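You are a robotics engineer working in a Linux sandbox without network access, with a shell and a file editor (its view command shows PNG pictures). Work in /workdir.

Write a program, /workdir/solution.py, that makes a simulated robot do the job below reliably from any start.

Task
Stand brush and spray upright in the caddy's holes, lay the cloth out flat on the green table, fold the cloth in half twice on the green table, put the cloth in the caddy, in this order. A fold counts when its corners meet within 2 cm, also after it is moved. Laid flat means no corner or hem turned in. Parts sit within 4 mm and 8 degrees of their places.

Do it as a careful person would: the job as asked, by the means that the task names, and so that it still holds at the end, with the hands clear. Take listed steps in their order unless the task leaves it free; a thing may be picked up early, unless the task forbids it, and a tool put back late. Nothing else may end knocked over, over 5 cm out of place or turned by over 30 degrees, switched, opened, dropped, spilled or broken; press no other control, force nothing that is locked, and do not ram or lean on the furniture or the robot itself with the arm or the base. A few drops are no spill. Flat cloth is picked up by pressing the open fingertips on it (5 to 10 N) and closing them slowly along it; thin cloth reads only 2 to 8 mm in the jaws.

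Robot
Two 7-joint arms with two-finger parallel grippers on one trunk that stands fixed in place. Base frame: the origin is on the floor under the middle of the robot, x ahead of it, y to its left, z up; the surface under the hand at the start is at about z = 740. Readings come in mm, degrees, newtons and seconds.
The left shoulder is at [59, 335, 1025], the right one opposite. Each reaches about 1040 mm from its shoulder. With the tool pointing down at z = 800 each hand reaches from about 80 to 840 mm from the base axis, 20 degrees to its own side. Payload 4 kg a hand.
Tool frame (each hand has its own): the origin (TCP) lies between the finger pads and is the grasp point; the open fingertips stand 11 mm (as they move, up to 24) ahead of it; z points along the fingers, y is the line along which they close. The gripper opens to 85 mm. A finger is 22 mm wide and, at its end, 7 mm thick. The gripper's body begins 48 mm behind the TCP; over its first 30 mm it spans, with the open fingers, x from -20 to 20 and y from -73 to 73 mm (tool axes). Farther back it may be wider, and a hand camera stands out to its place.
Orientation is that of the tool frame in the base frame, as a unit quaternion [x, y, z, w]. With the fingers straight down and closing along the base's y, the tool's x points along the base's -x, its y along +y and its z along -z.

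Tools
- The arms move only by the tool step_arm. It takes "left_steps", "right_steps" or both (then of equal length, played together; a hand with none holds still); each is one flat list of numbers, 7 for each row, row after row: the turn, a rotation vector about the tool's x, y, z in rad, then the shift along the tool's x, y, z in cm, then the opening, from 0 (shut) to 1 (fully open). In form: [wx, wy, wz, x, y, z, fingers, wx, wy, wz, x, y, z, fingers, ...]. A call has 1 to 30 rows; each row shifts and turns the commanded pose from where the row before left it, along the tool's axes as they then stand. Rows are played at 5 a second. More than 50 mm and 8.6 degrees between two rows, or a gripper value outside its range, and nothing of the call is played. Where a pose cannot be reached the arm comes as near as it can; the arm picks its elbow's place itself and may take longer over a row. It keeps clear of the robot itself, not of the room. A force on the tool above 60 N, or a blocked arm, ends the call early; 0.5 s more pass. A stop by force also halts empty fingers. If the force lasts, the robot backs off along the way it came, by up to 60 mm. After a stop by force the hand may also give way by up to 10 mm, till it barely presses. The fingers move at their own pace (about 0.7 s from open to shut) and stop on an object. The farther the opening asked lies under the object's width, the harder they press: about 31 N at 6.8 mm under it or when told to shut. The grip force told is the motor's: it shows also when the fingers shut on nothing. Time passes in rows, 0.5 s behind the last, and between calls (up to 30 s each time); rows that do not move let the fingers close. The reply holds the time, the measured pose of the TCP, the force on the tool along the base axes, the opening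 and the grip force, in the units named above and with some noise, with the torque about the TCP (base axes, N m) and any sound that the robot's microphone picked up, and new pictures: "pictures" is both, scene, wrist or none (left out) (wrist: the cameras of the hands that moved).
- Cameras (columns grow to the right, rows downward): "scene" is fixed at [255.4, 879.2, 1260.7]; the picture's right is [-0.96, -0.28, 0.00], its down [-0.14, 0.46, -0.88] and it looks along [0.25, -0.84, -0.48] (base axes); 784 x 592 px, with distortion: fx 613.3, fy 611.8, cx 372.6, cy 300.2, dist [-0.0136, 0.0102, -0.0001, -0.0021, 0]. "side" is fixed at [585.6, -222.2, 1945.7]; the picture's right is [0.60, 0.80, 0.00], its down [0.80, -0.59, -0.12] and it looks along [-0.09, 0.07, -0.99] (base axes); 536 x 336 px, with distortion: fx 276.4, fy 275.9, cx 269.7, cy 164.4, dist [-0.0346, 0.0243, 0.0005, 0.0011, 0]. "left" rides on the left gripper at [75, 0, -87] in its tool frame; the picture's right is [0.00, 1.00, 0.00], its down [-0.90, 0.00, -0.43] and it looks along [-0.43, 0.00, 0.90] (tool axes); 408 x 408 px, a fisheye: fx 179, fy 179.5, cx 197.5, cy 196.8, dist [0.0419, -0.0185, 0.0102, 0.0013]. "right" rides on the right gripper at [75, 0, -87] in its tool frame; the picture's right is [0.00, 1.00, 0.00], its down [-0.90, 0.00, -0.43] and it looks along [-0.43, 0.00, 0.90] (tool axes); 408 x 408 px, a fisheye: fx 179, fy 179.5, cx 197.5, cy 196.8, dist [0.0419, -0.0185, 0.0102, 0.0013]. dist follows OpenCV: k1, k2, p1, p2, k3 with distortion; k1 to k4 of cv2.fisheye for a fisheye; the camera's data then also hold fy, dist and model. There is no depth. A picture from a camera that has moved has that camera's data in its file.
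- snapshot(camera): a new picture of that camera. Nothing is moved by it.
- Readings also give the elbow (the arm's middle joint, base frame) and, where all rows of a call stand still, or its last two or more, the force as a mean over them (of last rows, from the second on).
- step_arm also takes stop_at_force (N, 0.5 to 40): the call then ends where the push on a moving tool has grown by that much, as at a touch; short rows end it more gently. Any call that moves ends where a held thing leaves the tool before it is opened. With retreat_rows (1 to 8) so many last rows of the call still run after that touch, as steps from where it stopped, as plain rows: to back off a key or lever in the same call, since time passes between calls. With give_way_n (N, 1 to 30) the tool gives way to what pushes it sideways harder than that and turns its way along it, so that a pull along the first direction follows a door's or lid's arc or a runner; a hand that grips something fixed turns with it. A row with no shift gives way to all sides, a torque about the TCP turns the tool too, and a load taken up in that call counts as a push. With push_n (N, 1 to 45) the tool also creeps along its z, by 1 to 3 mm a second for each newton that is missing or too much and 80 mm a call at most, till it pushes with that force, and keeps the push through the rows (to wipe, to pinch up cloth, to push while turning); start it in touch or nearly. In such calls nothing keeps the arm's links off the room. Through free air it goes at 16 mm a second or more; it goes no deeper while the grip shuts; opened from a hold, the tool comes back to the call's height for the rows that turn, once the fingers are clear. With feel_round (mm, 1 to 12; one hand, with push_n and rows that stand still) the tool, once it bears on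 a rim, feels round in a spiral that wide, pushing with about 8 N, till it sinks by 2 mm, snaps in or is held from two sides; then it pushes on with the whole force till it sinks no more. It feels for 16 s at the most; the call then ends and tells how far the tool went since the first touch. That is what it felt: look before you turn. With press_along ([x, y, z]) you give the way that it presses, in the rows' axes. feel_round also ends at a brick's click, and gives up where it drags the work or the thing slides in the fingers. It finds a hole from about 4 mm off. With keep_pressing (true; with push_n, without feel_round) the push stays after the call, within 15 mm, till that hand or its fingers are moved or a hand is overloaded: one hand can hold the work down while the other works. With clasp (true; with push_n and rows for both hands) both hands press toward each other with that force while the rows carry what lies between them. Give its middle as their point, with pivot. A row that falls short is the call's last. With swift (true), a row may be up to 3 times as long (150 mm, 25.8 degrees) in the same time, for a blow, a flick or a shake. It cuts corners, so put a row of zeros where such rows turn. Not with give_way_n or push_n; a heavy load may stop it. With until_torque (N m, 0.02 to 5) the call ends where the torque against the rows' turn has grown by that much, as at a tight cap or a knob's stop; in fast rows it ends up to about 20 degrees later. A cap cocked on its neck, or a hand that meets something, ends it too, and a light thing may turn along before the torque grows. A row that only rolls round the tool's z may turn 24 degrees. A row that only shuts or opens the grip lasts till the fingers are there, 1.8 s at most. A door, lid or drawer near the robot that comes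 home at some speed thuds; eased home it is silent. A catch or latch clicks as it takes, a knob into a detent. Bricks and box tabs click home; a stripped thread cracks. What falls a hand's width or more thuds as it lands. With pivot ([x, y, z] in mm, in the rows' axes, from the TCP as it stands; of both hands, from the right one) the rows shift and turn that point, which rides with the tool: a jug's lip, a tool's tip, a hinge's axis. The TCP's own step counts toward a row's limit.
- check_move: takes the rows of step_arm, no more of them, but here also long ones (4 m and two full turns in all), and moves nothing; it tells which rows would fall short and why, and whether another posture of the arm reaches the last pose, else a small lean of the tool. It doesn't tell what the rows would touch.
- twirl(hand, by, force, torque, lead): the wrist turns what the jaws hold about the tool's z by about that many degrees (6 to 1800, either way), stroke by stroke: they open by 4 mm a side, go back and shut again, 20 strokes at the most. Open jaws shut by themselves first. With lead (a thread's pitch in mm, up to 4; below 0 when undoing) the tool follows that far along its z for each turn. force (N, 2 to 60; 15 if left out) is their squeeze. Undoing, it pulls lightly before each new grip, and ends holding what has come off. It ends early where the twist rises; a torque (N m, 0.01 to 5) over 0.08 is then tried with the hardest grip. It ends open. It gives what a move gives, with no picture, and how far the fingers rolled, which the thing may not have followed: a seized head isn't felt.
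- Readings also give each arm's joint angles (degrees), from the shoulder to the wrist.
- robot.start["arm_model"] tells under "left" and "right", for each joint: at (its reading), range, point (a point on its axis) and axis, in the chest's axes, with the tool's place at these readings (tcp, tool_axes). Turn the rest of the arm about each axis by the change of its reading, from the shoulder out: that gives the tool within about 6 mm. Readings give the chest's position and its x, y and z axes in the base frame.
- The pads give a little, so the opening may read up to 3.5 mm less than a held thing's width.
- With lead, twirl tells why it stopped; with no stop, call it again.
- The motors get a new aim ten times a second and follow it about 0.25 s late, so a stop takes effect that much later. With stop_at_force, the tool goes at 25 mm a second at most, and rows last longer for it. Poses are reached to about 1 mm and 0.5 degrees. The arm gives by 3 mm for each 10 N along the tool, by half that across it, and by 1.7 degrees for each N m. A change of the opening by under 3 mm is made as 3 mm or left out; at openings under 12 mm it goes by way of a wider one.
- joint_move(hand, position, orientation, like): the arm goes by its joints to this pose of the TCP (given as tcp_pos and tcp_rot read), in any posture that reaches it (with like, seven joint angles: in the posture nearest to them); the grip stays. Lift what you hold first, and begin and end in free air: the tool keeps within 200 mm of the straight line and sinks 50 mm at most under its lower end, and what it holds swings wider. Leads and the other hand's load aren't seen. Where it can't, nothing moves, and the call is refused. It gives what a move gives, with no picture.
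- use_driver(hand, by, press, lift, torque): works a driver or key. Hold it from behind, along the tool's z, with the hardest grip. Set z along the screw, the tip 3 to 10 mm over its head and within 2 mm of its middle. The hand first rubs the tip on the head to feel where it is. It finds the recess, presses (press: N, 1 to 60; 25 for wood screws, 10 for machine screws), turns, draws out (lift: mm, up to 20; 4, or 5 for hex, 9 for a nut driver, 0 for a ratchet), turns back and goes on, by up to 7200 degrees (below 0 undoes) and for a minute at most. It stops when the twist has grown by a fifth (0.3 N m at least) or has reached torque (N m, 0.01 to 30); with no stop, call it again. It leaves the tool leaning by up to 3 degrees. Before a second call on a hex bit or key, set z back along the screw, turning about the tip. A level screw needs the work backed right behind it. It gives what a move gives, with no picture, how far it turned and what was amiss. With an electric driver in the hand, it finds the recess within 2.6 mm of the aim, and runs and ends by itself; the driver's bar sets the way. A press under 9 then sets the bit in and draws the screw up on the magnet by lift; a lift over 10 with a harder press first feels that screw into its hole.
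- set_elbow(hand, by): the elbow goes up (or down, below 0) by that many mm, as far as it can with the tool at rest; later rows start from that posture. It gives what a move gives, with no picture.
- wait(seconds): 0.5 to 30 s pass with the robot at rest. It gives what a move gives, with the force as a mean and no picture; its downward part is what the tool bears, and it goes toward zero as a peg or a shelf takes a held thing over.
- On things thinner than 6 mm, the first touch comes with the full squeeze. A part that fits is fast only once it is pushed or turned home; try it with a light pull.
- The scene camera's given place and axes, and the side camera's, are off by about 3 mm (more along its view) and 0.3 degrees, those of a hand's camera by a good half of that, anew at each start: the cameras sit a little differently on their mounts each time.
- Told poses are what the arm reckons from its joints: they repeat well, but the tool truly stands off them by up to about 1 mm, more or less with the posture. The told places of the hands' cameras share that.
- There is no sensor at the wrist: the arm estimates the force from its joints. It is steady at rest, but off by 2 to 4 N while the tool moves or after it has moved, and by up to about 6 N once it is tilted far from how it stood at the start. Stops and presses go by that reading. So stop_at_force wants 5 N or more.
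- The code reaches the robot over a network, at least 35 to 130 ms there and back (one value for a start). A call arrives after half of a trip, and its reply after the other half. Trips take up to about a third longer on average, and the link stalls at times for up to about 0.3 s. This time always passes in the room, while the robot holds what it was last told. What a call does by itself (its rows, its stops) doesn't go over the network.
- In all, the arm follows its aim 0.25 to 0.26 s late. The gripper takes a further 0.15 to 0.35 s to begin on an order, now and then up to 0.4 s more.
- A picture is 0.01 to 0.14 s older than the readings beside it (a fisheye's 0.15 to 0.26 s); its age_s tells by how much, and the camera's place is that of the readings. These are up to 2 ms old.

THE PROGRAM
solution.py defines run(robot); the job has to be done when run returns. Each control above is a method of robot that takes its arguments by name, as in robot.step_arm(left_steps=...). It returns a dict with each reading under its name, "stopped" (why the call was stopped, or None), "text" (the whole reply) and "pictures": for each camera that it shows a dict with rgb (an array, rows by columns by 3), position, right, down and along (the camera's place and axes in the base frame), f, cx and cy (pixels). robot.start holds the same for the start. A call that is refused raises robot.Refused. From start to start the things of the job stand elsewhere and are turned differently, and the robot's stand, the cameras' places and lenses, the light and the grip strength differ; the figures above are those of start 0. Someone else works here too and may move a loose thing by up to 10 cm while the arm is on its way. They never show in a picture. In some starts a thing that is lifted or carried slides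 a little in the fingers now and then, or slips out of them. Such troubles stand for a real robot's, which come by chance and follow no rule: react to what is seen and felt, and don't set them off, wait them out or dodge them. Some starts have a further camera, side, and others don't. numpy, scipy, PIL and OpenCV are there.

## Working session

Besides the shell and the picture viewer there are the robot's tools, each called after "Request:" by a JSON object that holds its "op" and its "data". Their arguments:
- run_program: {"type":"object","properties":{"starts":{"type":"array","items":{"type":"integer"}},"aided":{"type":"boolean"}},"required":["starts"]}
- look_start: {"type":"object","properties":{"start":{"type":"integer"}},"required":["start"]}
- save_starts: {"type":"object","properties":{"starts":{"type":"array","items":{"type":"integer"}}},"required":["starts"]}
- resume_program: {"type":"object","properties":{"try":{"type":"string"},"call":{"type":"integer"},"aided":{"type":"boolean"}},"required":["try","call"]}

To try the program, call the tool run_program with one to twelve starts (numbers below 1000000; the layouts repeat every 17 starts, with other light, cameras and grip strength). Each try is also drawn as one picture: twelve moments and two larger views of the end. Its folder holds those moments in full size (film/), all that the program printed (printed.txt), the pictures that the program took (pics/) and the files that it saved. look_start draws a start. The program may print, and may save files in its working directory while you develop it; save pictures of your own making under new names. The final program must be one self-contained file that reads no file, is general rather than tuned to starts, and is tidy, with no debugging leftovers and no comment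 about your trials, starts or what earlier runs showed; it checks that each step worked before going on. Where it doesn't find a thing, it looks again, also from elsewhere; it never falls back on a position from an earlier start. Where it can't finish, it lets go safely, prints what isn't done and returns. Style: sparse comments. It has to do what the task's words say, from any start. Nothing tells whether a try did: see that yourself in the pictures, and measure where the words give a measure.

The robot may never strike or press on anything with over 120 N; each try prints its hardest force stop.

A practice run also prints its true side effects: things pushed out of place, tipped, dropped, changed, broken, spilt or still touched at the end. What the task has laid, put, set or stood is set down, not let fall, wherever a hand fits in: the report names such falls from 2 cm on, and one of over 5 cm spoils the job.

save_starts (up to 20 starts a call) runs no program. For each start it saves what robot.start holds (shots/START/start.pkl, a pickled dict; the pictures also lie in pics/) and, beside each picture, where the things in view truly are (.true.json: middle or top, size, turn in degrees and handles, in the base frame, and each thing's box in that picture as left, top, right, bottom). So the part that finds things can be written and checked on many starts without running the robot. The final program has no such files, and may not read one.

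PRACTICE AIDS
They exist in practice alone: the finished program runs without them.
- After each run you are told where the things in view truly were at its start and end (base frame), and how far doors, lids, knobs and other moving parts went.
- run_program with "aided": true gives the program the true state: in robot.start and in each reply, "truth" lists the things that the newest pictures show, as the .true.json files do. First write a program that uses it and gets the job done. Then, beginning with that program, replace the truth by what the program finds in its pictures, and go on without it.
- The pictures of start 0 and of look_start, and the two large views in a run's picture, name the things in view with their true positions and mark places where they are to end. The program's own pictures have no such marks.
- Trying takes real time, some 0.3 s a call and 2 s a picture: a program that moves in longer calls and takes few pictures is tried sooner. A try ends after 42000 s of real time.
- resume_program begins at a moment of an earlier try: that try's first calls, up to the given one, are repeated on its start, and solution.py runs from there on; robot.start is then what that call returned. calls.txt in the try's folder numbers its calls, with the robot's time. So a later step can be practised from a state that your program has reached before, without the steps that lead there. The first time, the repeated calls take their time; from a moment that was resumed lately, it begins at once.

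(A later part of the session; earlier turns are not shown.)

```bash
cd /workdir/dev; cat cloth.py
```

```text
# ---------------------------------------------------------------- handling the cloth

class Edge:
    """A stretch of the cloth between both hands."""

    def __init__(self, arms, apart=0):
        left, right = (arms.tip(h)[:2] for h in HANDS)
        self.centre, self.span, self.apart = (left + right) / 2, norm(left - right), apart
        self.line = 90 + wrap(heading(left - right) - 90)
        self.yaws = {h: arms.a[h][0] - self.line for h in HANDS}

    def at(self, centre, height, roll=0, line=90, span=None):
        """Leg that holds it level, the left hand toward line, with the wrists rolled ahead and leaning apart."""
        d = toward(line)
        return {h: tip_to(h, P(centre + OUT[h] * d * (span or self.span) / 2, TOP + height), self.yaws[h] + line,
                          lean=perp(d) * roll - OUT[h] * d * self.apart) for h in HANDS}

    def lift(self, goal, height, span=None):
        """Legs that raise it and square it up on the way to a place."""
        return [self.at(self.centre + (goal - self.centre) * t, height * share, line=self.line + (90 - self.line) * t,
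                        span=self.span + ((span or self.span) - self.span) * min(1, 2 * t))
                for t, share in ((0.03, 0.3), (0.15, 0.85), (0.4, 1), (0.7, 1), (1, 1))]


class ClothHands(Bench):
    def shape(self, h, z=1.5):
        return Shape(self.look(h), (self.near - 40, self.far, self.right, self.left + 40), TOP + z)

    def view(self, h, xy, height=420, yaw=180, z=1.5):
        """The cloth from straight above, by one hand's camera; an idle hand goes out of the way."""
        idle = [k for k in HANDS if not self.holds(k)]
        self.move(*self.rise(idle, 110), {k: self.camera_over(k, xy, height, yaw) if k == h else self.park(k) for k in idle}, REST)
        return self.shape(h, z)

    def survey(self, at, z):
        for h in HANDS:
            self.untangle(h)
        for elsewhere in (vec(480, self.mid + 200), self.caddy.centre, vec(660, self.mid)):
            for _ in range(2):
                s = self.view("left" if at[1] > -100 else "right", at, z=z)
                if not s.area or (s.whole and norm(s.centre - at) < 130):
                    break
                at = s.centre
            if s.area:
                self.find_caddy([Sight(self.look("right"))], again=True)
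                return s
            at = elsewhere
        raise Trouble("the cloth is not to be seen")

    def grip_at(self, h, xy, yaw, pitch=0, roll=0, then=None, step=180):
        """Place and angles for a pinch; None where the hand does not get to it."""
        holes = [self.caddy.hole(side) for side in (1, -1)]
        if not self.on_table(xy, 15) or min(norm(xy - p) for p in holes) < 85:
            return None
        yaw = pick_yaw(h, xy, yaw, step, then, INWARD[h], holes)
        ways = (vec(yaw, pitch + p, roll) for p in sorted(range(-15, 16, 5), key=abs))
        return next(((xy, a) for a in ways if in_reach(h, P(xy, TOP), a)), None)

    def approach(self, grips, width, pile=0, seen=None):
        """Bring the open fingertips just over the cloth, unless it has left where it was seen."""
        def at(height, w=None):
            ahead = TIP - 13 * (width / 85) ** 2.6
            return {h: to(P(xy, TOP + height + abs(a[1]) / 5) - ahead * pose_rot(a)[:, 2], a, w) for h, (xy, a) in grips.items()}
        idle = [h for h in HANDS if not self.holds(h)]
        self.move(*self.rise(idle, 90), {**{h: self.park(h) for h in idle}, **at(110, width)}, *([REST] if seen else []))
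        if seen and self.shape(next(iter(grips))).beyond(seen) > 700:
            log("   moved!")  #D
            return False
        self.move(at(pile + 22), {**at(pile + 4), "speed": 100})
        return True

    def shut(self, hands, shift=(0, 0)):
        self.move({h: to(self.p[h] + P(shift, 7) / 2) for h in hands}, {h: to(self.p[h] + P(shift, 3.5), w=0) for h in hands})
        if any(self.last[h + "_grasp_force"] < 8 for h in hands):
            self.move({h: to(self.p[h] + UP * 2) for h in hands}, {"rows": 4})
        log("   pinched", *[self.width(h) for h in hands])  #D
        return all(map(self.holds, hands))

    def pinch(self, grips, width, pile=0, seen=None):
        """Press the open fingertips on the cloth and close them along it."""
        if not self.approach(grips, width, pile, seen):
            return False
        widths = (width, width, *np.linspace(width, 10 + 0.75 * pile, round(width / 8) + 1))
        self.move(*[{h: to(w=w) for h in grips} for w in widths], push_n=7)
        return self.shut(grips)

    def let_go(self, hands, width=26):
        self.move({h: to(w=width) for h in hands}, {"rows": 2}, {h: to(self.p[h] - self.R[h][:, 2] * 55) for h in hands}, speed=120)

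    def put_down(self):
        """Lower whatever the hands hold to the table and let it go."""
        shut = [h for h in HANDS if self.w[h] == 0]
        high = [h for h in shut if self.holds(h) and self.tip(h)[2] > TOP + 30]
        if high:
            self.move(*self.rise(shut, 110), {h: tip_to(h, vec(480, self.mid + OUT[h] * 90, TOP + 20), self.a[h][0]) for h in high})
        if shut:
            self.let_go(shut)

    def draw(self, edge, path, speed, y=0):
        """Take an edge through places (from the table's near edge, height, roll); tells whether it is still held."""
        if all(map(self.holds, HANDS)):
            self.move(*[edge.at(vec(self.near + x, self.mid + y), *pose) for x, *pose in path], speed=speed)
        return all(map(self.holds, HANDS))

    def comb_place(self, h):
        return vec(self.near - 60, self.mid + OUT[h] * 140)

    @staticmethod
    def comb(hang, roll=0):
        """A path that draws a hanging hem over the table's near edge, so that no corner lands pointing ahead."""
        return [(-62, hang + 20, roll), (-60, hang + 2, roll), (-25, hang - 42, roll), (60, hang - 53, roll)]


class Unfolding(ClothHands):
    tried, relaid = (), 0
    last_held, strokes = vec(1, 0), ()

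    def reach_in(self, h, point, aim, back, w=None):
        """Pose of a nearly level hand, camera below, that stands back from a point."""
        yaw = INWARD[h] + OUT[h] * aim
        a = leaned(yaw, toward(yaw) * 76)
        return to(point - back * pose_rot(a)[:, 2], a, w)

    def sight_tip(self, h, top, height):
        """Find the lowest corner of the hanging cloth from two sides."""
        views = []
        for _ in range(4):
            self.move({h: self.reach_in(h, P(top, height + 50), (-25, 15)[len(views)], 125, 85)}, REST)
            cam = self.look(h)
            tips = hanging_tips(cam, top)
            was, height = height, np.clip(tips[0][2] if tips else height + 90, TOP + 100, top[2] - 170)
            if tips and height < was + 45:
                views.append((cam.p, tips))
            if len(views) == 2:
                return lowest_tip(views, top), height
        return None, height

    def catch_corner(self, h):
        """Let the cloth hang from hand h and take its lowest corner with the other hand."""
        f, here = other(h), self.tip(h)
        top, height = vec(520, self.mid + (25 if h == "left" else -15), TOP + 520), TOP + 170
        legs = [{h: tip_to(h, top, INWARD[h]), f: self.reach_in(f, P(top, height + 50), -25, 125, 85)}, {"rows": 3}]
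        if here[2] < TOP + 300:
            over = here if here[1] < self.mid - 170 else (here + top) / 2
            legs.insert(0, {h: tip_to(h, P(over, TOP + 350), (self.a[h][0] + INWARD[h]) / 2),
                            f: to(vec(480, self.mid + OUT[f] * 270, TOP + 270), (INWARD[f], 0, 0), 85)})
        self.move(*legs)
        for back in (8, -4, -4):
            if not self.holds(h):
                break
            tip, height = self.sight_tip(f, top, height)
            note(self, "hang")  #D
            log("   tip", tip)  #D
            if tip is not None:
                grip = tip + unit(top - tip) * 27
                self.move({f: self.reach_in(f, grip, 5, 80)}, {f: self.reach_in(f, grip, 5, back), "speed": 120}, {f: to(w=0)})
                if self.holds(f):
                    return self.holds(h)
                self.move({f: to(w=85)}, {"rows": 1}, {f: self.reach_in(f, grip, 5, 125)})
        return False

    def stretch(self, edge, centre, height, most):
        """Move the hands apart till the edge is taut, and take that for its span."""
        self.move(edge.at(centre, height, span=most), stop_at_force=5, speed=25)
        edge.span = Edge(self).span - 5
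        log("   taut", edge.span, "of", most)  #D

    def lay_doubled(self, h):
        """From a point in hand h and the corner below it, lay the cloth down doubled, so that a side corner shows."""
        f, edge = other(h), Edge(self)
        edge.yaws = {k: INWARD[k] - 90 for k in HANDS}
        span, middle = norm(self.tip(h) - self.p[f]), (self.tip(h) + self.tip(f)) / 2
        start, end = vec(720, self.mid + 10), vec(max(345, self.near + 60), self.mid + 10)
        legs = []
        for t in (1 / 3, 2 / 3):
            c, d = middle + (P(start, TOP + 290) - middle) * t, rot((1, 0, 0), -OUT[h] * 90 * t) @ UP * (span - 35) / 2
            legs.append({h: tip_to(h, c + d, INWARD[h]), f: tip_to(f, c - d, INWARD[f], lean=toward(INWARD[f]) * 76 * (1 - t))})
        self.move(*legs, edge.at(start, 290, span=span - 25))
        if all(map(self.holds, HANDS)):
            self.stretch(edge, start, 290, span + 15)
            self.move(*[edge.at(start + (end - start) * t, z) for t, z in ((0.2, 256), (0.53, 147), (0.86, 41), (1, 6))], speed=200)
        return self.holds(f) and self.tip(f)[2] < TOP + 20

    def lay_flat(self, way, span=None):
        """Lift the two held corners with the hem taut between them, and lay the cloth out behind them."""
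        edge, end = Edge(self), max(325 - self.near, 85)
        start = vec(self.near + (60 if way > 0 else end + 395), self.mid)
        self.move(*edge.lift(start, 315, span or SIDE - 80), {"rows": 2})
        if span:
            edge.span = span
        elif all(map(self.holds, HANDS)):
            self.stretch(edge, start, 315, SIDE - 40)
        if way > 0:
            path = self.comb(278) + [(190, 175), (290, 70), (340, 26)]
        else:
            path = [(end + x, z) for x, z in ((390, 285), (305, 258), (175, 160), (55, 65), (0, 26))]
        # The hem hangs below the fingers: a step back lays it down pointing outward.
        self.draw(edge, path, 200)
        self.draw(edge, [(path[-1][0] - 28 * way, 4)], 80)
        self.last_held, self.strokes = vec(way, 0), ()

    def corner_grip(self, s, h, tip, inward, then=None):
        depth = next((d for d in range(28, 58, 2) if s.footing(tip + inward * d, heading(inward), 40) > 0.7), 58)
        return self.grip_at(h, tip + inward * depth, heading(inward), then=then)

    def side_corner(self, s, h):
        """The corner at the end of the hem that runs from hand h."""
        here, k = self.tip(h)[:2], int(h == "right")
        corners = [q for q in s.corners if q.seen and 65 < q.angle < 108 and 205 < norm(here - q.tip) < SIDE + 5
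                   and q.tip[0] > here[0] + 100 and q.sides[k] @ unit(here - q.tip) > 0.9]
        return max(corners, key=lambda q: OUT[h] * heading(q.tip - here), default=None)

    def unfold(self, h):
        """With some of the cloth in hand h, work toward two neighbouring corners and lay it out by them."""
        for _ in range(4):
            f = other(h)
            if not self.catch_corner(h):
                return
            if norm(self.tip(h) - self.p[f]) < 290:
                self.move({h: to(w=40)}, {"rows": 2}, {h: self.park(h)})
            elif self.lay_doubled(h):
                self.let_go([h], 30)
                s = self.view(h, vec(self.tip(f)[0] + 150, self.mid + OUT[h] * 20), 330, 180 + OUT[h] * 45)
                corner = self.side_corner(s, f)
                grip = corner and self.corner_grip(s, h, corner.tip, corner.inward, then=(self.comb_place(h), OUT[h] * 50))
                note(self, "tent", s, [grip] if grip else [])  #D
                if grip and self.pinch({h: grip}, 40):
                    return self.lay_flat(1)
                if grip:
                    self.let_go([h])
            else:
                return
            h = f

    def hem_grips(self, s):
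        """Grips just inside two sound corners with a whole hem between them, the way to lay and the span."""
        if self.relaid > 3 or s.area < 0.62 * SIDE ** 2:
            return None
        found = []
        for p, q in ((p, q) for p in s.corners for q in s.corners if min(p.worth, q.worth) > 0.4):
            d, length = unit(q.tip - p.tip), norm(q.tip - p.tip)
            if not SIDE - 32 < length < SIDE + 12 or p.sides[0] @ d < 0.95 or q.sides[1] @ d > -0.95:
                continue
            way = 1 if d[1] > -0.2 else -1
            line, grips = 90 + wrap(heading(d * way) - 90), {}
            for h, c, along, across in (("right" if way > 0 else "left", p, *p.sides), ("left" if way > 0 else "right", q, *q.sides[::-1])):
                later = self.comb_place(h) if way > 0 else vec(340, self.mid + OUT[h] * 140)
                grips[h] = self.grip_at(h, c.tip + along * 14 + across * 30, line, then=(later, 90 - line))
            if all(grips.values()):
                worth = p.worth * q.worth + 0.1 * way + 0.2 * perp(d) @ self.last_held - max(0, SIDE - 4 - length) / 60
                found.append((worth, grips, way, np.clip(length, SIDE - 8, SIDE) - 28))
        return max(found, key=lambda x: x[0])[1:] if found else None

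    def any_grip(self, s):
        """A hand and its grip on the most promising corner of the outline."""
        found = []
        spots = [(q.tip, q.inward, q.worth + 0.1 * q.seen + norm(q.tip - s.centre) / 500) for q in s.corners]
        for tip, inward, worth in spots + [(s.centre + (28, 0), vec(-1, 0), -0.5)]:
            for h in HANDS:
                grip = self.corner_grip(s, h, tip, inward)
                if grip and abs(self.caddy.room(grip[0]) + 2) > 40:
                    again = sum(norm(grip[0] - xy) < 25 for xy in self.tried)
                    found.append((worth - norm(grip[0] - SHOULDER[h]) / 3000 - 0.5 * again, h, grip))
        if not found:
            raise Trouble("the cloth is out of reach")
        return max(found, key=lambda x: x[0])[1:]

    def open_out(self, s):
        hem = self.hem_grips(s)
        self.relaid = self.relaid + 1 if hem else 0
        if hem:
            note(self, "relay%d" % hem[1], s, hem[0].values())  #D
            if self.pinch(hem[0], 40):
                self.lay_flat(*hem[1:])
        else:
            h, grip = self.any_grip(s)
            self.tried += (grip[0],)
            note(self, "first", s, [grip])  #D
            if self.pinch({h: grip}, 40, 10 * (self.caddy.room(grip[0]) < 0)):
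                self.unfold(h)


class Smoothing(Unfolding):
    def free_for_finger(self, xy):
        return self.on_table(xy, 12) and self.caddy.room(xy) > 28 and all(norm(xy - self.caddy.hole(k)) > 85 for k in (1, -1))

    def pick_stroke(self, s):
        """Where to hold, and from where to where to wipe, to take the most slack out of a spread cloth."""
        if s.area < 0.62 * SIDE ** 2 or len(self.strokes) > 9:
            return None
        lines = [(end, out, start + out * 25, SIDE - norm(end - start)) for end, out, start in s.chords()]
        lines += [(end, out, end - out * 240, 3 * missing) for end, out, missing in s.blunt_corners() if missing > 6]
        if max(line[3] for line in lines) > 75 and self.hem_grips(s):
            return None
        found = []
        for end, out, hold, slack in lines:
            before = [was for at, way, was in self.strokes if way @ out > 0.9 and abs((end - at) @ perp(out)) < 60]
            beyond = max((k for k in range(0, int(min(slack, 90)) + 19, 2) if self.free_for_finger(end + out * k)), default=0)
            if slack > 8 and beyond > 10 and self.free_for_finger(hold) and not (before and slack > before[-1] - 5):
                worth = slack + 12 * out @ self.last_held + norm(end - s.centre) / 5
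                found.append((worth, hold, end - out * (60, 8)[K % 2], end + out * beyond, slack))
        return max(found, key=lambda x: x[0])[1:] if found else None

    def smooth(self, hold, start, end, slack):
        """One hand holds the cloth down while the other's fingertips wipe outward over the hem."""
        out, holes = unit(end - start), [self.caddy.hole(side) for side in (1, -1)]
        self.strokes += ((end, out, slack),)
        h = "left" if heading(start) > heading(hold) else "right"
        spots = {h: start, other(h): hold}
        yaws = {k: pick_yaw(k, xy, heading(out) + 90, now=self.a[k][0], shun=holes) for k, xy in spots.items()}

        def at(height):
            return {k: tip_to(k, P(xy, TOP + height), yaws[k], 3) for k, xy in spots.items()}
        self.move(*self.rise(HANDS, 90), at(110), at(24), {**at(6), "speed": 100})
        if all(norm(self.tip(k) - P(xy, TOP + 6)) < 10 for k, xy in spots.items()):
            self.move({other(h): to(), "rows": 3}, push_n=15, keep_pressing=True)
            self.move({h: to(), "rows": 3}, {h: tip_to(h, P(end, TOP + 6), yaws[h])}, push_n=6, speed=80)


class Folding(ClothHands):
    def halve(self, s):
        """Pinch both ends of the middle line, lift the cloth till it hangs doubled and lay it down so."""
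        ends = max(s.middle_lines(), key=lambda ends: ends[0][1] - ends[1][1])
        d = unit(ends[0] - ends[1])
        grips = {h: self.grip_at(h, s.rim(p, -OUT[h] * d) - OUT[h] * d * 13, heading(d), then=(self.comb_place(h), 90 - heading(d)))
                 for h, p in zip(HANDS, ends)}
        note(self, "halve", s, [g for g in grips.values() if g])  #D
        if not all(grips.values()):
            return self.open_out(s)
        if self.pinch(grips, 40, 0, s):
            edge = Edge(self)
            self.move(*edge.lift(vec(self.near + 40, self.mid), 175))
            self.draw(edge, self.comb(142, 18) + [(150, 45, 25), (240, 12, 30)], 140)

    def quarter(self, s):
        ends = max(s.middle_lines(), key=lambda ends: ends[0][0] - ends[1][0])
        d = unit(ends[0] - ends[1])
        grips = {h: self.grip_at(h, s.rim(p, -OUT[h] * d) - OUT[h] * d * 17, heading(d) + 180, -12 * OUT[h], step=360)
                 for h, p in zip(HANDS, ends)}
        note(self, "quarter", s, [g for g in grips.values() if g])  #D
        if not all(grips.values()):
            return self.open_out(s)
        if self.pinch(grips, (64, 54)[K // 2 % 2], 3, s):
            edge = Edge(self, 12)
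            self.move(edge.at(edge.centre, 120, line=edge.line), *edge.lift(vec(self.near + 60, self.mid + 20), 170)[1:], speed=180)
            self.draw(edge, self.comb(130, 22) + [(120, 42, 38), (180, 18, 45)], 130, 20)
            self.facing = 0

    def stow(self, s, h="right"):
        """Take the packet by its last fold, let it hang and lay it into the tray from the tray's left wall on."""
        fold, back = max(s.middle_lines(), key=lambda ends: (ends[0] - ends[1]) @ toward(self.facing))
        d, caddy = unit(fold - back), self.caddy
        grip = self.grip_at(h, s.rim(fold, -d) - d * 17, heading(d) + 270, roll=4, step=360)
        note(self, "stow", s, [grip] if grip else [])  #D
        if not grip:
            return self.open_out(s)
        if not self.approach({h: grip}, 64, 8, s):
            return
        # The finger on the packet stays where it is, or it would drag the layers apart.
        self.move({h: to(), "rows": 3}, push_n=6)
        self.move(*[{h: to(self.p[h] - P(d, 0) * 2.5 * k, w=max(14, 59 - 5 * k))} for k in range(11)], push_n=6)
        if not self.shut([h], -4 * d) or self.width(h) < 3.6:
            return

        def over(left, height, roll=0):
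            return {h: tip_to(h, P(caddy.at(0, left), TOP + height), caddy.yaw + 180, lean=toward(caddy.yaw + 90) * roll)}
        self.move({h: to(self.p[h] + P(-15 * d, 70))}, {h: to(self.p[h] + P(-55 * d, 165))}, over(135, 175), speed=150)
        self.robot.snapshot(camera="scene"); note(self, "hung")  #D
        if self.holds(h):
            self.move(over(130, 152), over(92, 141), over(52, 123, 8), over(7, 88, 18), over(-28, 48, 28), over(-47, 20, 35), speed=130)
            self.facing = caddy.yaw - 90
```

```bash
cd /workdir/dev; cat shape.py see.py hang.py
```

```text
def plan_grid(box, z, res):
    X, Y = np.meshgrid(np.arange(box[0], box[1], res), np.arange(box[2], box[3], res), indexing="ij")
    return np.stack([X, Y, np.full(X.shape, z)], -1)


def plan_view(cam, box, z, res=1.0):
    uv = cam.project(plan_grid(box, z, res)).astype(np.float32)
    return cv2.remap(cam.rgb, uv[..., 0], uv[..., 1], cv2.INTER_LINEAR)


def blueness(f):
    s = f.sum(-1) + 30
    return np.minimum((f[..., 2] - f[..., 1]) / s, (f[..., 2] - f[..., 0]) / s - 0.04)


def disc(r):
    return cv2.getStructuringElement(cv2.MORPH_ELLIPSE, (2 * r + 1, 2 * r + 1))


def fit_line(q):
    m = q.mean(0)
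    d = np.linalg.eigh(np.cov((q - m).T))[1][:, 1]
    return m, d * (1 if d @ (q[-1] - q[0]) >= 0 else -1)


def cross_lines(a, b):
    return a[0] + a[1] * np.linalg.solve(np.array([a[1], -b[1]]).T, b[0] - a[0])[0]


class Corner:
    def __init__(self, c, seen, i):
        n = len(c)
        self.i, self.sides, self.runs, lines = i, [], [], []
        for sg in (1, -1):
            q = c[(i + sg * np.arange(5, min(310, n // 2))) % n]
            k = 12
            while k + 4 <= len(q):
                m, d = fit_line(q[:k + 4])
                if np.abs((q[:k + 4] - m) @ perp(d)).max() > 1.3 + k / 60:
                    break
                k += 4
            lines.append(fit_line(q[:min(k, 45)]))
            self.sides.append(lines[-1][1])
            self.runs.append(k + 5)
        self.angle = math.degrees(math.acos(np.clip(self.sides[0] @ self.sides[1], -1, 1)))
        self.tip, self.blunt = c[i], 8.0
        if 25 < self.angle < 150:
            x = cross_lines(*lines)
            self.blunt = float(np.linalg.norm(c[(i + np.arange(-8, 9)) % n] - x, axis=1).min())
            if self.blunt < 7:
                self.tip = x
        self.inward = unit(perp(self.sides[0]) - perp(self.sides[1]) + self.sides[0] + self.sides[1])
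        self.seen = bool(seen[(i + np.arange(-25, 26)) % n].all())
        self.worth = (math.exp(-((self.angle - 89) / 16) ** 2) * min(1, min(self.runs) / 55) ** 1.5
                      * (0.7 + 0.3 * min(1, max(self.runs) / 80)) / (1 + (self.blunt / 5.5) ** 4) * self.seen)


class Shape:
    """The cloth's outline on the table's plane, with its corners."""

    def __init__(self, cam, box, z):
        self.origin = vec(box[0], box[2])
        self.image = cv2.GaussianBlur(plan_view(cam, box, z), (0, 0), 1.0)
        blue = blueness(self.image) > 0.048
        mask = cv2.morphologyEx(blue.astype(np.uint8), cv2.MORPH_CLOSE, disc(1))
        found = cv2.findContours(mask, cv2.RETR_EXTERNAL, cv2.CHAIN_APPROX_NONE)[0]
        best = max(found, key=cv2.contourArea, default=None)
        self.area = 0.0 if best is None else cv2.contourArea(best)
        self.corners, self.whole = [], False
        if self.area < 600:
            self.area = 0.0
            return
        self.mask = cv2.drawContours(np.zeros_like(mask), [best], -1, 1, -1)
        c = best[:, 0, ::-1].astype(float)
        if np.sum(c[:, 0] * np.roll(c[:, 1], -1) - c[:, 1] * np.roll(c[:, 0], -1)) < 0:
            c = c[::-1]
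        c = sum(np.roll(c, k, 0) for k in (-1, 0, 1)) / 3
        c = np.r_[c, c[:1]]
        s = np.r_[0, np.cumsum(np.linalg.norm(np.diff(c, axis=0), axis=1))]
        c = np.stack([np.interp(np.arange(0, s[-1]), s, c[:, k]) for k in (0, 1)], -1)
        light = self.image.sum(-1)
        hidden = (light < 0.3 * np.median(light[light > 90])) & (cv2.dilate(self.mask, disc(2)) == 0)
        hidden[[0, -1]] = hidden[:, [0, -1]] = True
        hidden = cv2.dilate(hidden.astype(np.uint8), disc(9))
        seen = hidden[tuple(np.round(c).astype(int).T)] == 0
        self.whole = bool(seen.all())
        self.c = c = c + self.origin
        self.centre = np.argwhere(self.mask).mean(0) + self.origin
        a, b = np.roll(c, -12, 0) - c, np.roll(c, 12, 0) - c
        inner = np.degrees(np.arctan2(a[:, 0] * b[:, 1] - a[:, 1] * b[:, 0], (a * b).sum(1))) % 360
        least = np.min([np.roll(inner, k) for k in range(-9, 10)], 0)
        self.corners = [Corner(c, seen, i) for i in np.flatnonzero((inner == least) & (inner < 145))]

    def covers(self, pts):
        k = np.round(np.asarray(pts) - self.origin).astype(int).reshape(-1, 2)
        inside = ((k >= 0) & (k < self.mask.shape)).all(1)
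        return np.where(inside, self.mask[tuple(np.clip(k, 0, np.array(self.mask.shape) - 1).T)], 0)

    def footing(self, xy, yaw, width):
        """The smaller share of a fingertip that would stand on cloth."""
        d = toward(yaw)
        along = np.arange(-10, 11, 2.0)[:, None] * d
        return min(self.covers(xy + along + perp(d) * s * (width / 2 + 3.5)).mean() for s in (1, -1))

    def rim(self, xy, inward):
        """Where a line through a point near the outline enters the cloth."""
        line = xy + np.arange(-20, 25, 0.5)[:, None] * inward
        return line[np.argmax(self.covers(line))]

    def beyond(self, earlier):
        """The area that lies outside an earlier outline."""
        return int((self.mask & (1 - cv2.dilate(earlier.mask, disc(7)))).sum()) if self.area else math.inf

    def middle_lines(self):
        corners = self.quad()[0]
        middles = (corners + np.roll(corners, 1, 0)) / 2
        return [(middles[k], middles[k - 2]) for k in range(4)]

    def diagonals(self):
        """The ways out to the corners of the smallest box round it, counterclockwise."""
        box = cv2.boxPoints(cv2.minAreaRect(self.c.astype(np.float32))).astype(float)
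        box = box[np.argsort([heading(p - box.mean(0)) for p in box])]
        return [unit(unit(box[k] - box[k - 1]) + unit(box[k] - box[k - 3])) for k in range(4)]

    def quad(self):
        """The four outermost corners, counterclockwise, and how far the outline strays from their sides."""
        pts = [self.c[np.argmax(self.c @ out)] for out in self.diagonals()]
        pts = np.array([next((q.tip for q in self.corners if norm(q.tip - p) < 8), p) for p in pts])
        poly = pts.astype(np.float32)
        stray = max(abs(cv2.pointPolygonTest(poly, (float(x), float(y)), True)) for x, y in self.c[::3])
        return pts, stray

    def blunt_corners(self):
        """For each corner: the middle of its outermost part, the way out, and the length missing from a square tip."""
        found = []
        for out in self.diagonals():
            depth = self.c @ out
            across = self.c[depth > depth.max() - 12] @ perp(out)
            found.append((out * depth.max() + perp(out) * (across.max() + across.min()) / 2, out, np.ptp(across) / 2 - 14))
        return found

    def chords(self):
        """From rim to rim along the hems and through the middle: the end, the way out, the start. Each comes both ways."""
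        corners, found = self.quad()[0], []
        for k in (0, 1):
            a, b, c, d = np.roll(corners, k, 0)
            for t in (0.06, 0.5, 0.94):
                p, q = a + (d - a) * t, b + (c - b) * t
                line = p + np.arange(-40, norm(q - p) + 40)[:, None] * unit(q - p)
                line = line[self.covers(line) > 0]
                if len(line) > 1:
                    found += [(line[-1], unit(q - p), line[0]), (line[0], unit(p - q), line[-1])]
        return found


# ---------------------------------------------------------------- seeing the solid things

def ramp(x, lo, hi):
    return np.clip((x - lo) / (hi - lo), 0, 1)


def climb(worth, x, steps, rounds):
    """Coordinate search with steps that halve."""
    x, best = np.array(x, float), worth(x)
    for k in range(rounds):
        for _ in range(6):
            start = best
            for move in np.r_[np.diag(steps), -np.diag(steps)] / 2 ** k:
                value = worth(x + move)
                if value > best:
                    x, best = x + move, value
            if best == start:
                break
    return x, best


class Sight:
    """A picture sorted into colours."""

    def __init__(self, cam, gripping=False):
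        self.cam = cam
        f = cv2.GaussianBlur(cam.rgb, (0, 0), 0.7)
        s, r, b = tints(f)
        self.green = ramp(r, 0.02, 0.045) * ramp(b, 0, 0.025) * ramp(f[..., 0], 40, 85)
        self.white = ramp(r, 0.045, 0.025) * ramp(np.abs(r) + np.abs(b), 0.1, 0.06) * ramp(f[..., 0], 90, 130)
        teal = ramp(r, 0.08, 0.18) * ramp(r * s, 25, 45) * ramp(b, -0.05, -0.02) * ramp(b, 0.11, 0.08)
        black = ramp(f[..., 1], 105, 55) * ramp(r * s, 45, 30) * ramp(b * s, -15, -5)
        brown = ramp(r, 0, -0.04) * ramp(r, -0.2, -0.15) * ramp(b, 0.01, 0.03) * ramp(s, 420, 360)
        self.gain = {"white": self.white - self.green, "teal": teal - self.green - 0.3 * self.white,
                     "black": black - self.green - self.white, "brown": brown - self.green - self.white}
        if cam.fish and not gripping:
            u, v = ((np.arange(n) - c) / cam.f[0] for n, c in zip((cam.w, cam.h), cam.c))
            fingers = ((v[:, None] > 0.09) & (np.abs(u) > 0.29)) | (v[:, None] > 0.5)
            for gain in self.gain.values():
                gain[fingers & (gain > 0)] = 0

    def plan(self, layer, box, z, res):
        uv = self.cam.project(plan_grid(box, z, res)).astype(np.float32)
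        return cv2.remap(layer, uv[..., 0], uv[..., 1], cv2.INTER_LINEAR)

    def spots(self, colour, z):
        """Where the patches of a colour would lie at a height, the largest first."""
        _, _, stats, centres = cv2.connectedComponentsWithStats((self.gain[colour] > 0.5).astype(np.uint8))
        order = [k for k in np.argsort(-stats[:, 4]) if k and stats[k, 4] > 8]
        return self.cam.on_plane(centres[order], z)[:, :2]

    def match(self, solids, fine=4):
        """The number of pixels that bear out these convex solids, and the number that they cover."""
        solids = sorted(solids, key=lambda s: -norm(s[0].mean(0) - self.cam.p))
        shapes = [self.cam.project(pts) for pts, _ in solids]
        lo = np.clip(np.concatenate(shapes).min(0), 0, (self.cam.w, self.cam.h)).astype(int)
        hi = np.clip(np.concatenate(shapes).max(0) + 2, 0, (self.cam.w, self.cam.h)).astype(int)
        if (hi <= lo).any():
            return 0.0, 0.0
        drawn = np.zeros((hi - lo)[::-1] * fine, np.uint8)
        for k, uv in enumerate(shapes, 1):
            corners = np.round(((uv - lo + 0.5) * fine - 0.5) * 16).astype(np.int32)
            cv2.fillConvexPoly(drawn, cv2.convexHull(corners), k, shift=4)
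        good = whole = 0.0
        for k, (_, colour) in enumerate(solids, 1):
            if colour:
                cover = cv2.resize((drawn == k).astype(np.uint8) * 255, tuple(map(int, hi - lo)), interpolation=cv2.INTER_AREA) / 255
                good += float((cover * self.gain[colour][lo[1]:hi[1], lo[0]:hi[0]]).sum())
                whole += float(cover.sum())
        return good, whole


def borne_out(sights, solids):
    return sum(s.match(solids)[0] for s in sights)


def share_seen(sights, solids):
    return max(good / (whole + 1.0) for good, whole in (s.match(solids) for s in sights))


def find_table(sights):
    """Near, far, right and left edge of the green top."""
    box, res = (100, 1150, -750, 750), 4
    green = np.max([s.plan(s.green, box, TOP, res) for s in sights], 0) > 0.6
    green = cv2.morphologyEx(green.astype(np.uint8), cv2.MORPH_OPEN, disc(2))
    n, labels, stats, _ = cv2.connectedComponentsWithStats(green)
    if n < 2 or stats[1:, 4].max() * res ** 2 < 2 * SIDE ** 2:
        return None
    green = labels == 1 + np.argmax(stats[1:, 4])
    xs, ys = (np.flatnonzero(n > 0.3 * n.max()) * res for n in (green.sum(1), green.sum(0)))
    return box[0] + int(xs[0]), box[0] + int(xs[-1]), box[2] + int(ys[0]), box[2] + int(ys[-1])


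class Caddy:
    """A square tray with a block on one side, in which are the two holes."""
    HALF, WALL, FLOOR, BLOCK, REACH, APART = 107.5, 22.0, 4.0, 34.0, 132.5, 40.0

    def __init__(self, x, y, yaw):
        self.centre, self.yaw = vec(x, y), yaw

    def at(self, ahead, left):
        d = toward(self.yaw)
        return self.centre + d * ahead + perp(d) * left

    def hole(self, side):
        return self.at(self.REACH, side * self.APART)

    def room(self, xy):
        """How far a place lies outside the tray; below 0 within it."""
        d = toward(self.yaw)
        return max(abs((xy - self.centre) @ d), abs((xy - self.centre) @ perp(d))) - self.HALF

    def solids(self):
        boxes = ((-self.HALF, self.HALF, self.HALF, self.WALL), (self.HALF, self.HALF + 50, 75, self.BLOCK))
        return [(np.array([P(self.at(a, b), TOP + z) for a in np.linspace(a0, a1, 4) for b in np.linspace(-w, w, 4) for z in (0, top)]),
                 "white") for a0, a1, w, top in boxes]

    def refit(self, sight):
        x, _ = climb(lambda x: sight.match(Caddy(*x).solids(), 2)[0], (*self.centre, self.yaw), (6, 6, 3), 4)
        return Caddy(*x)

    @staticmethod
    def find(sight, box):
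        white = cv2.morphologyEx((sight.plan(sight.white, box, TOP + 20, 3) > 0.5).astype(np.uint8), cv2.MORPH_OPEN, disc(6))
        guesses = []
        for c in cv2.findContours(white, cv2.RETR_EXTERNAL, cv2.CHAIN_APPROX_SIMPLE)[0]:
            if cv2.contourArea(c) * 9 > 15000:
                xy, _, yaw = cv2.minAreaRect((c[:, 0, ::-1] * 3 + vec(box[0], box[2])).astype(np.float32))
                guesses += [Caddy(*(xy - 25 * toward(a)), wrap(a)).refit(sight) for a in yaw + 90 * np.arange(4)]
        best = max(guesses, key=lambda c: share_seen([sight], c.solids()), default=None)
        return best if best and share_seen([sight], best.solids()) > 0.7 else None


def find_hole(cam, near, radii):
    """Middle, radius and clearness of the round dark hole near a place on the caddy's block."""
    res, span = 0.5, max(radii) + 11
    box = (near[0] - span, near[0] + span, near[1] - span, near[1] + span)
    light = cv2.GaussianBlur(np.log(plan_view(cam, box, TOP + Caddy.BLOCK, res).sum(-1) + 30), (0, 0), 1.0)
    best = None
    for radius in radii:
        n = int(radius / res) + 5
        out = np.hypot(*np.mgrid[-n:n + 1, -n:n + 1]) * res - radius
        inner, outer = np.exp(-(out + 1) ** 2), np.exp(-(out - 1) ** 2)
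        edge = cv2.matchTemplate(light, (outer / outer.sum() - inner / inner.sum()).astype(np.float32), cv2.TM_CCORR)
        edge = cv2.resize(edge, None, fx=5, fy=5, interpolation=cv2.INTER_CUBIC)
        k = np.array(np.unravel_index(edge.argmax(), edge.shape))
        if best is None or edge.max() > best[2]:
            best = (near - span + ((k - 2) / 5 + n) * res, radius, float(edge.max()))
    return best


class Item:
    """A round thing, as sections (from, radius, to, radius, colour) along its axis."""

    def __init__(self, name, bore, grip, heel, mark, sections):
        self.name, self.bore, self.grip, self.heel, self.mark, self.sections = name, bore, grip, heel, mark, sections
        self.radius, self.length = sections[0][1], sections[-1][2]

    def solids(self, foot, axis=UP, sunk=0):
        u = unit(np.cross(axis, vec(0.3, 0.5, 0.4)))
        turn = np.linspace(0, 2 * math.pi, 20, endpoint=False)[:, None]
        ring = np.cos(turn) * u + np.sin(turn) * np.cross(axis, u)
        return [(np.r_[foot + axis * max(a, sunk) + ring * ra, foot + axis * b + ring * rb], colour)
                for a, ra, b, rb, colour in self.sections]

    def pose(self, x):
        """Foot and axis: (x, y) stands for upright, (x, y, heading) for lying with its middle there."""
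        if len(x) == 2:
            return P(x, TOP), UP
        axis = P(toward(x[2]), 0)
        return P(x, TOP + self.radius) - axis * self.length / 2, axis

    def refit(self, sights, x):
        return climb(lambda x: borne_out(sights, self.solids(*self.pose(x))), x, (4, 4, 10)[:len(x)], 5)

    def foot_seen(self, cam, guess):
        """Where the foot is, from the edge of the lower end against a lighter ground."""
        red = cv2.GaussianBlur(cam.rgb[..., 0].copy(), (0, 0), 0.6)
        spread = math.acos(self.radius / norm((cam.p - guess)[:2]))
        turn = math.radians(heading(cam.p - guess)) + spread * np.r_[np.linspace(-1, 1, 25), [-1, 1] * 5]
        out = np.stack([np.cos(turn), np.sin(turn), 0 * turn], -1)
        rim = out * self.radius + np.r_[np.full(25, self.heel), np.linspace(5, 28, 10)][:, None] * UP

        def edge(xy):
            uv = cam.project(P(xy, guess[2]) + np.array([rim + out, rim - out]))
            outside, inside = ndimage.map_coordinates(red, [uv[..., 1], uv[..., 0]], order=1)
            return (outside - inside).mean()
        start = max((guess[:2] + (x, y) for x in range(-9, 10) for y in range(-9, 10)), key=edge)
        return P(climb(edge, start, (0.5, 0.5), 3)[0], guess[2])

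    def slip_seen(self, sight, foot, hinge):
        """How far a held thing has slid down, and tilted about the fingers' line, from where its foot should be."""
        def share(x):
            axis = rot(hinge, x[1]) @ UP
            return share_seen([sight], self.solids(foot + UP * self.grip - axis * (self.grip + x[0]), axis))
        return climb(share, (0, 0), (6, 4), 4)

    def find(self, sights, within):
        colour, height = self.mark
        upright = [xy for s in sights for xy in [p for p in s.spots(colour, TOP + height) if within(p)][:3]]
        lying = [(*(xy - toward(a) * (height - self.length / 2)), a) for s in sights
                 for xy in [p for p in s.spots(colour, TOP + self.radius) if within(p)][:3] for a in range(0, 360, 20)]
        fits = [self.refit(sights, max(guesses, key=lambda x: borne_out(sights, self.solids(*self.pose(x)))))
                for guesses in (upright, lying) if guesses]
        x = max((fit for fit in fits if within(fit[0][:2])), key=lambda fit: fit[1], default=[None])[0]
        return x if x is not None and share_seen(sights, self.solids(*self.pose(x))) > 0.45 else None


BRUSH = Item("brush", bore=13.0, grip=80.0, heel=0.0, mark=("brown", 103),
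             sections=[(0, 12, 70, 12, "black"), (70, 12, 82, 12, None), (82, 11, 105, 16, "brown"), (105, 16, 115, 9, "brown")])
SPRAY = Item("spray", bore=17.0, grip=67.0, heel=4.0, mark=("teal", 42),
             sections=[(0, 17, 76, 17, "teal"), (76, 17, 83, 11, "teal"), (83, 11, 112, 11, "white")])


def hanging_tips(cam, top):
    """The lowest tips of the cloth that hangs from top, on the upright plane through top that faces the camera."""
    side = perp(unit((top - cam.p)[:2]))
    S, Z = np.meshgrid(np.arange(-140.0, 140), np.arange(top[2] - 40, TOP - 40, -1))
    pts = np.concatenate([top[:2] + S[..., None] * side, Z[..., None]], -1)
    uv = cam.project(pts).astype(np.float32)
    f = cv2.GaussianBlur(cv2.remap(cam.rgb, uv[..., 0], uv[..., 1], cv2.INTER_LINEAR), (0, 0), 1.2)
    r, g, b = np.moveaxis(f, -1, 0)
    blue = (blueness(f) > 0.055) & (g - r > 0.4 * (b - r)) & (b > 45)
    labels, n = ndimage.label(cv2.morphologyEx(blue.astype(np.uint8), cv2.MORPH_OPEN, disc(1)))
    sizes = np.bincount(labels.ravel())[1:]
    if not n or sizes.max() < 500:
        return []
    mask = labels == 1 + np.argmax(sizes)
    pale = ((b - r) / (r + g + b + 30) > 0.06) & (b > g) & (b > 70)
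    mask = ndimage.binary_dilation(mask, np.array([[0, 0, 0], [0, 1, 0], [1, 1, 1]]), 45, pale)
    depth = np.where(mask.any(0), len(mask) - 1 - np.argmax(mask[::-1], 0), -1)
    tips = {}
    for c in np.argsort(-depth, kind="stable"):
        near = np.arange(max(0, c - 20), min(len(depth), c + 21))
        if depth[c] >= max(depth[near].max(), depth.max() - 45) and all(abs(c - k) > 20 for k in tips):
            tips[c] = pts[depth[c], int(near[depth[near] >= depth[c] - 3].mean())]
    SHOW.append((f, mask, [(c, depth[c]) for c in tips]))  #D
    return list(tips.values())


def lowest_tip(views, top):
    """The lowest tip that two views, each a camera's place and the tips it sees, agree on."""
    (p, ps), (q, qs) = views
    found = []
    for u in (tip - p for tip in ps):
        for v in (tip - q for tip in qs):
            s, t = np.linalg.lstsq(np.array([u[:2], -v[:2]]).T, (q - p)[:2], rcond=None)[0]
            tip, higher = sorted((p + s * u, q + t * v), key=lambda x: x[2])
            if higher[2] - tip[2] < 45 and norm((tip - top)[:2]) < 130 and tip[2] > TOP + 60:
                found.append((higher[2] + 0.5 * (higher[2] - tip[2]) + 0.1 * norm((tip - top)[:2]), tip))
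    return min(found, key=lambda x: x[0], default=[0, None])[1]
```

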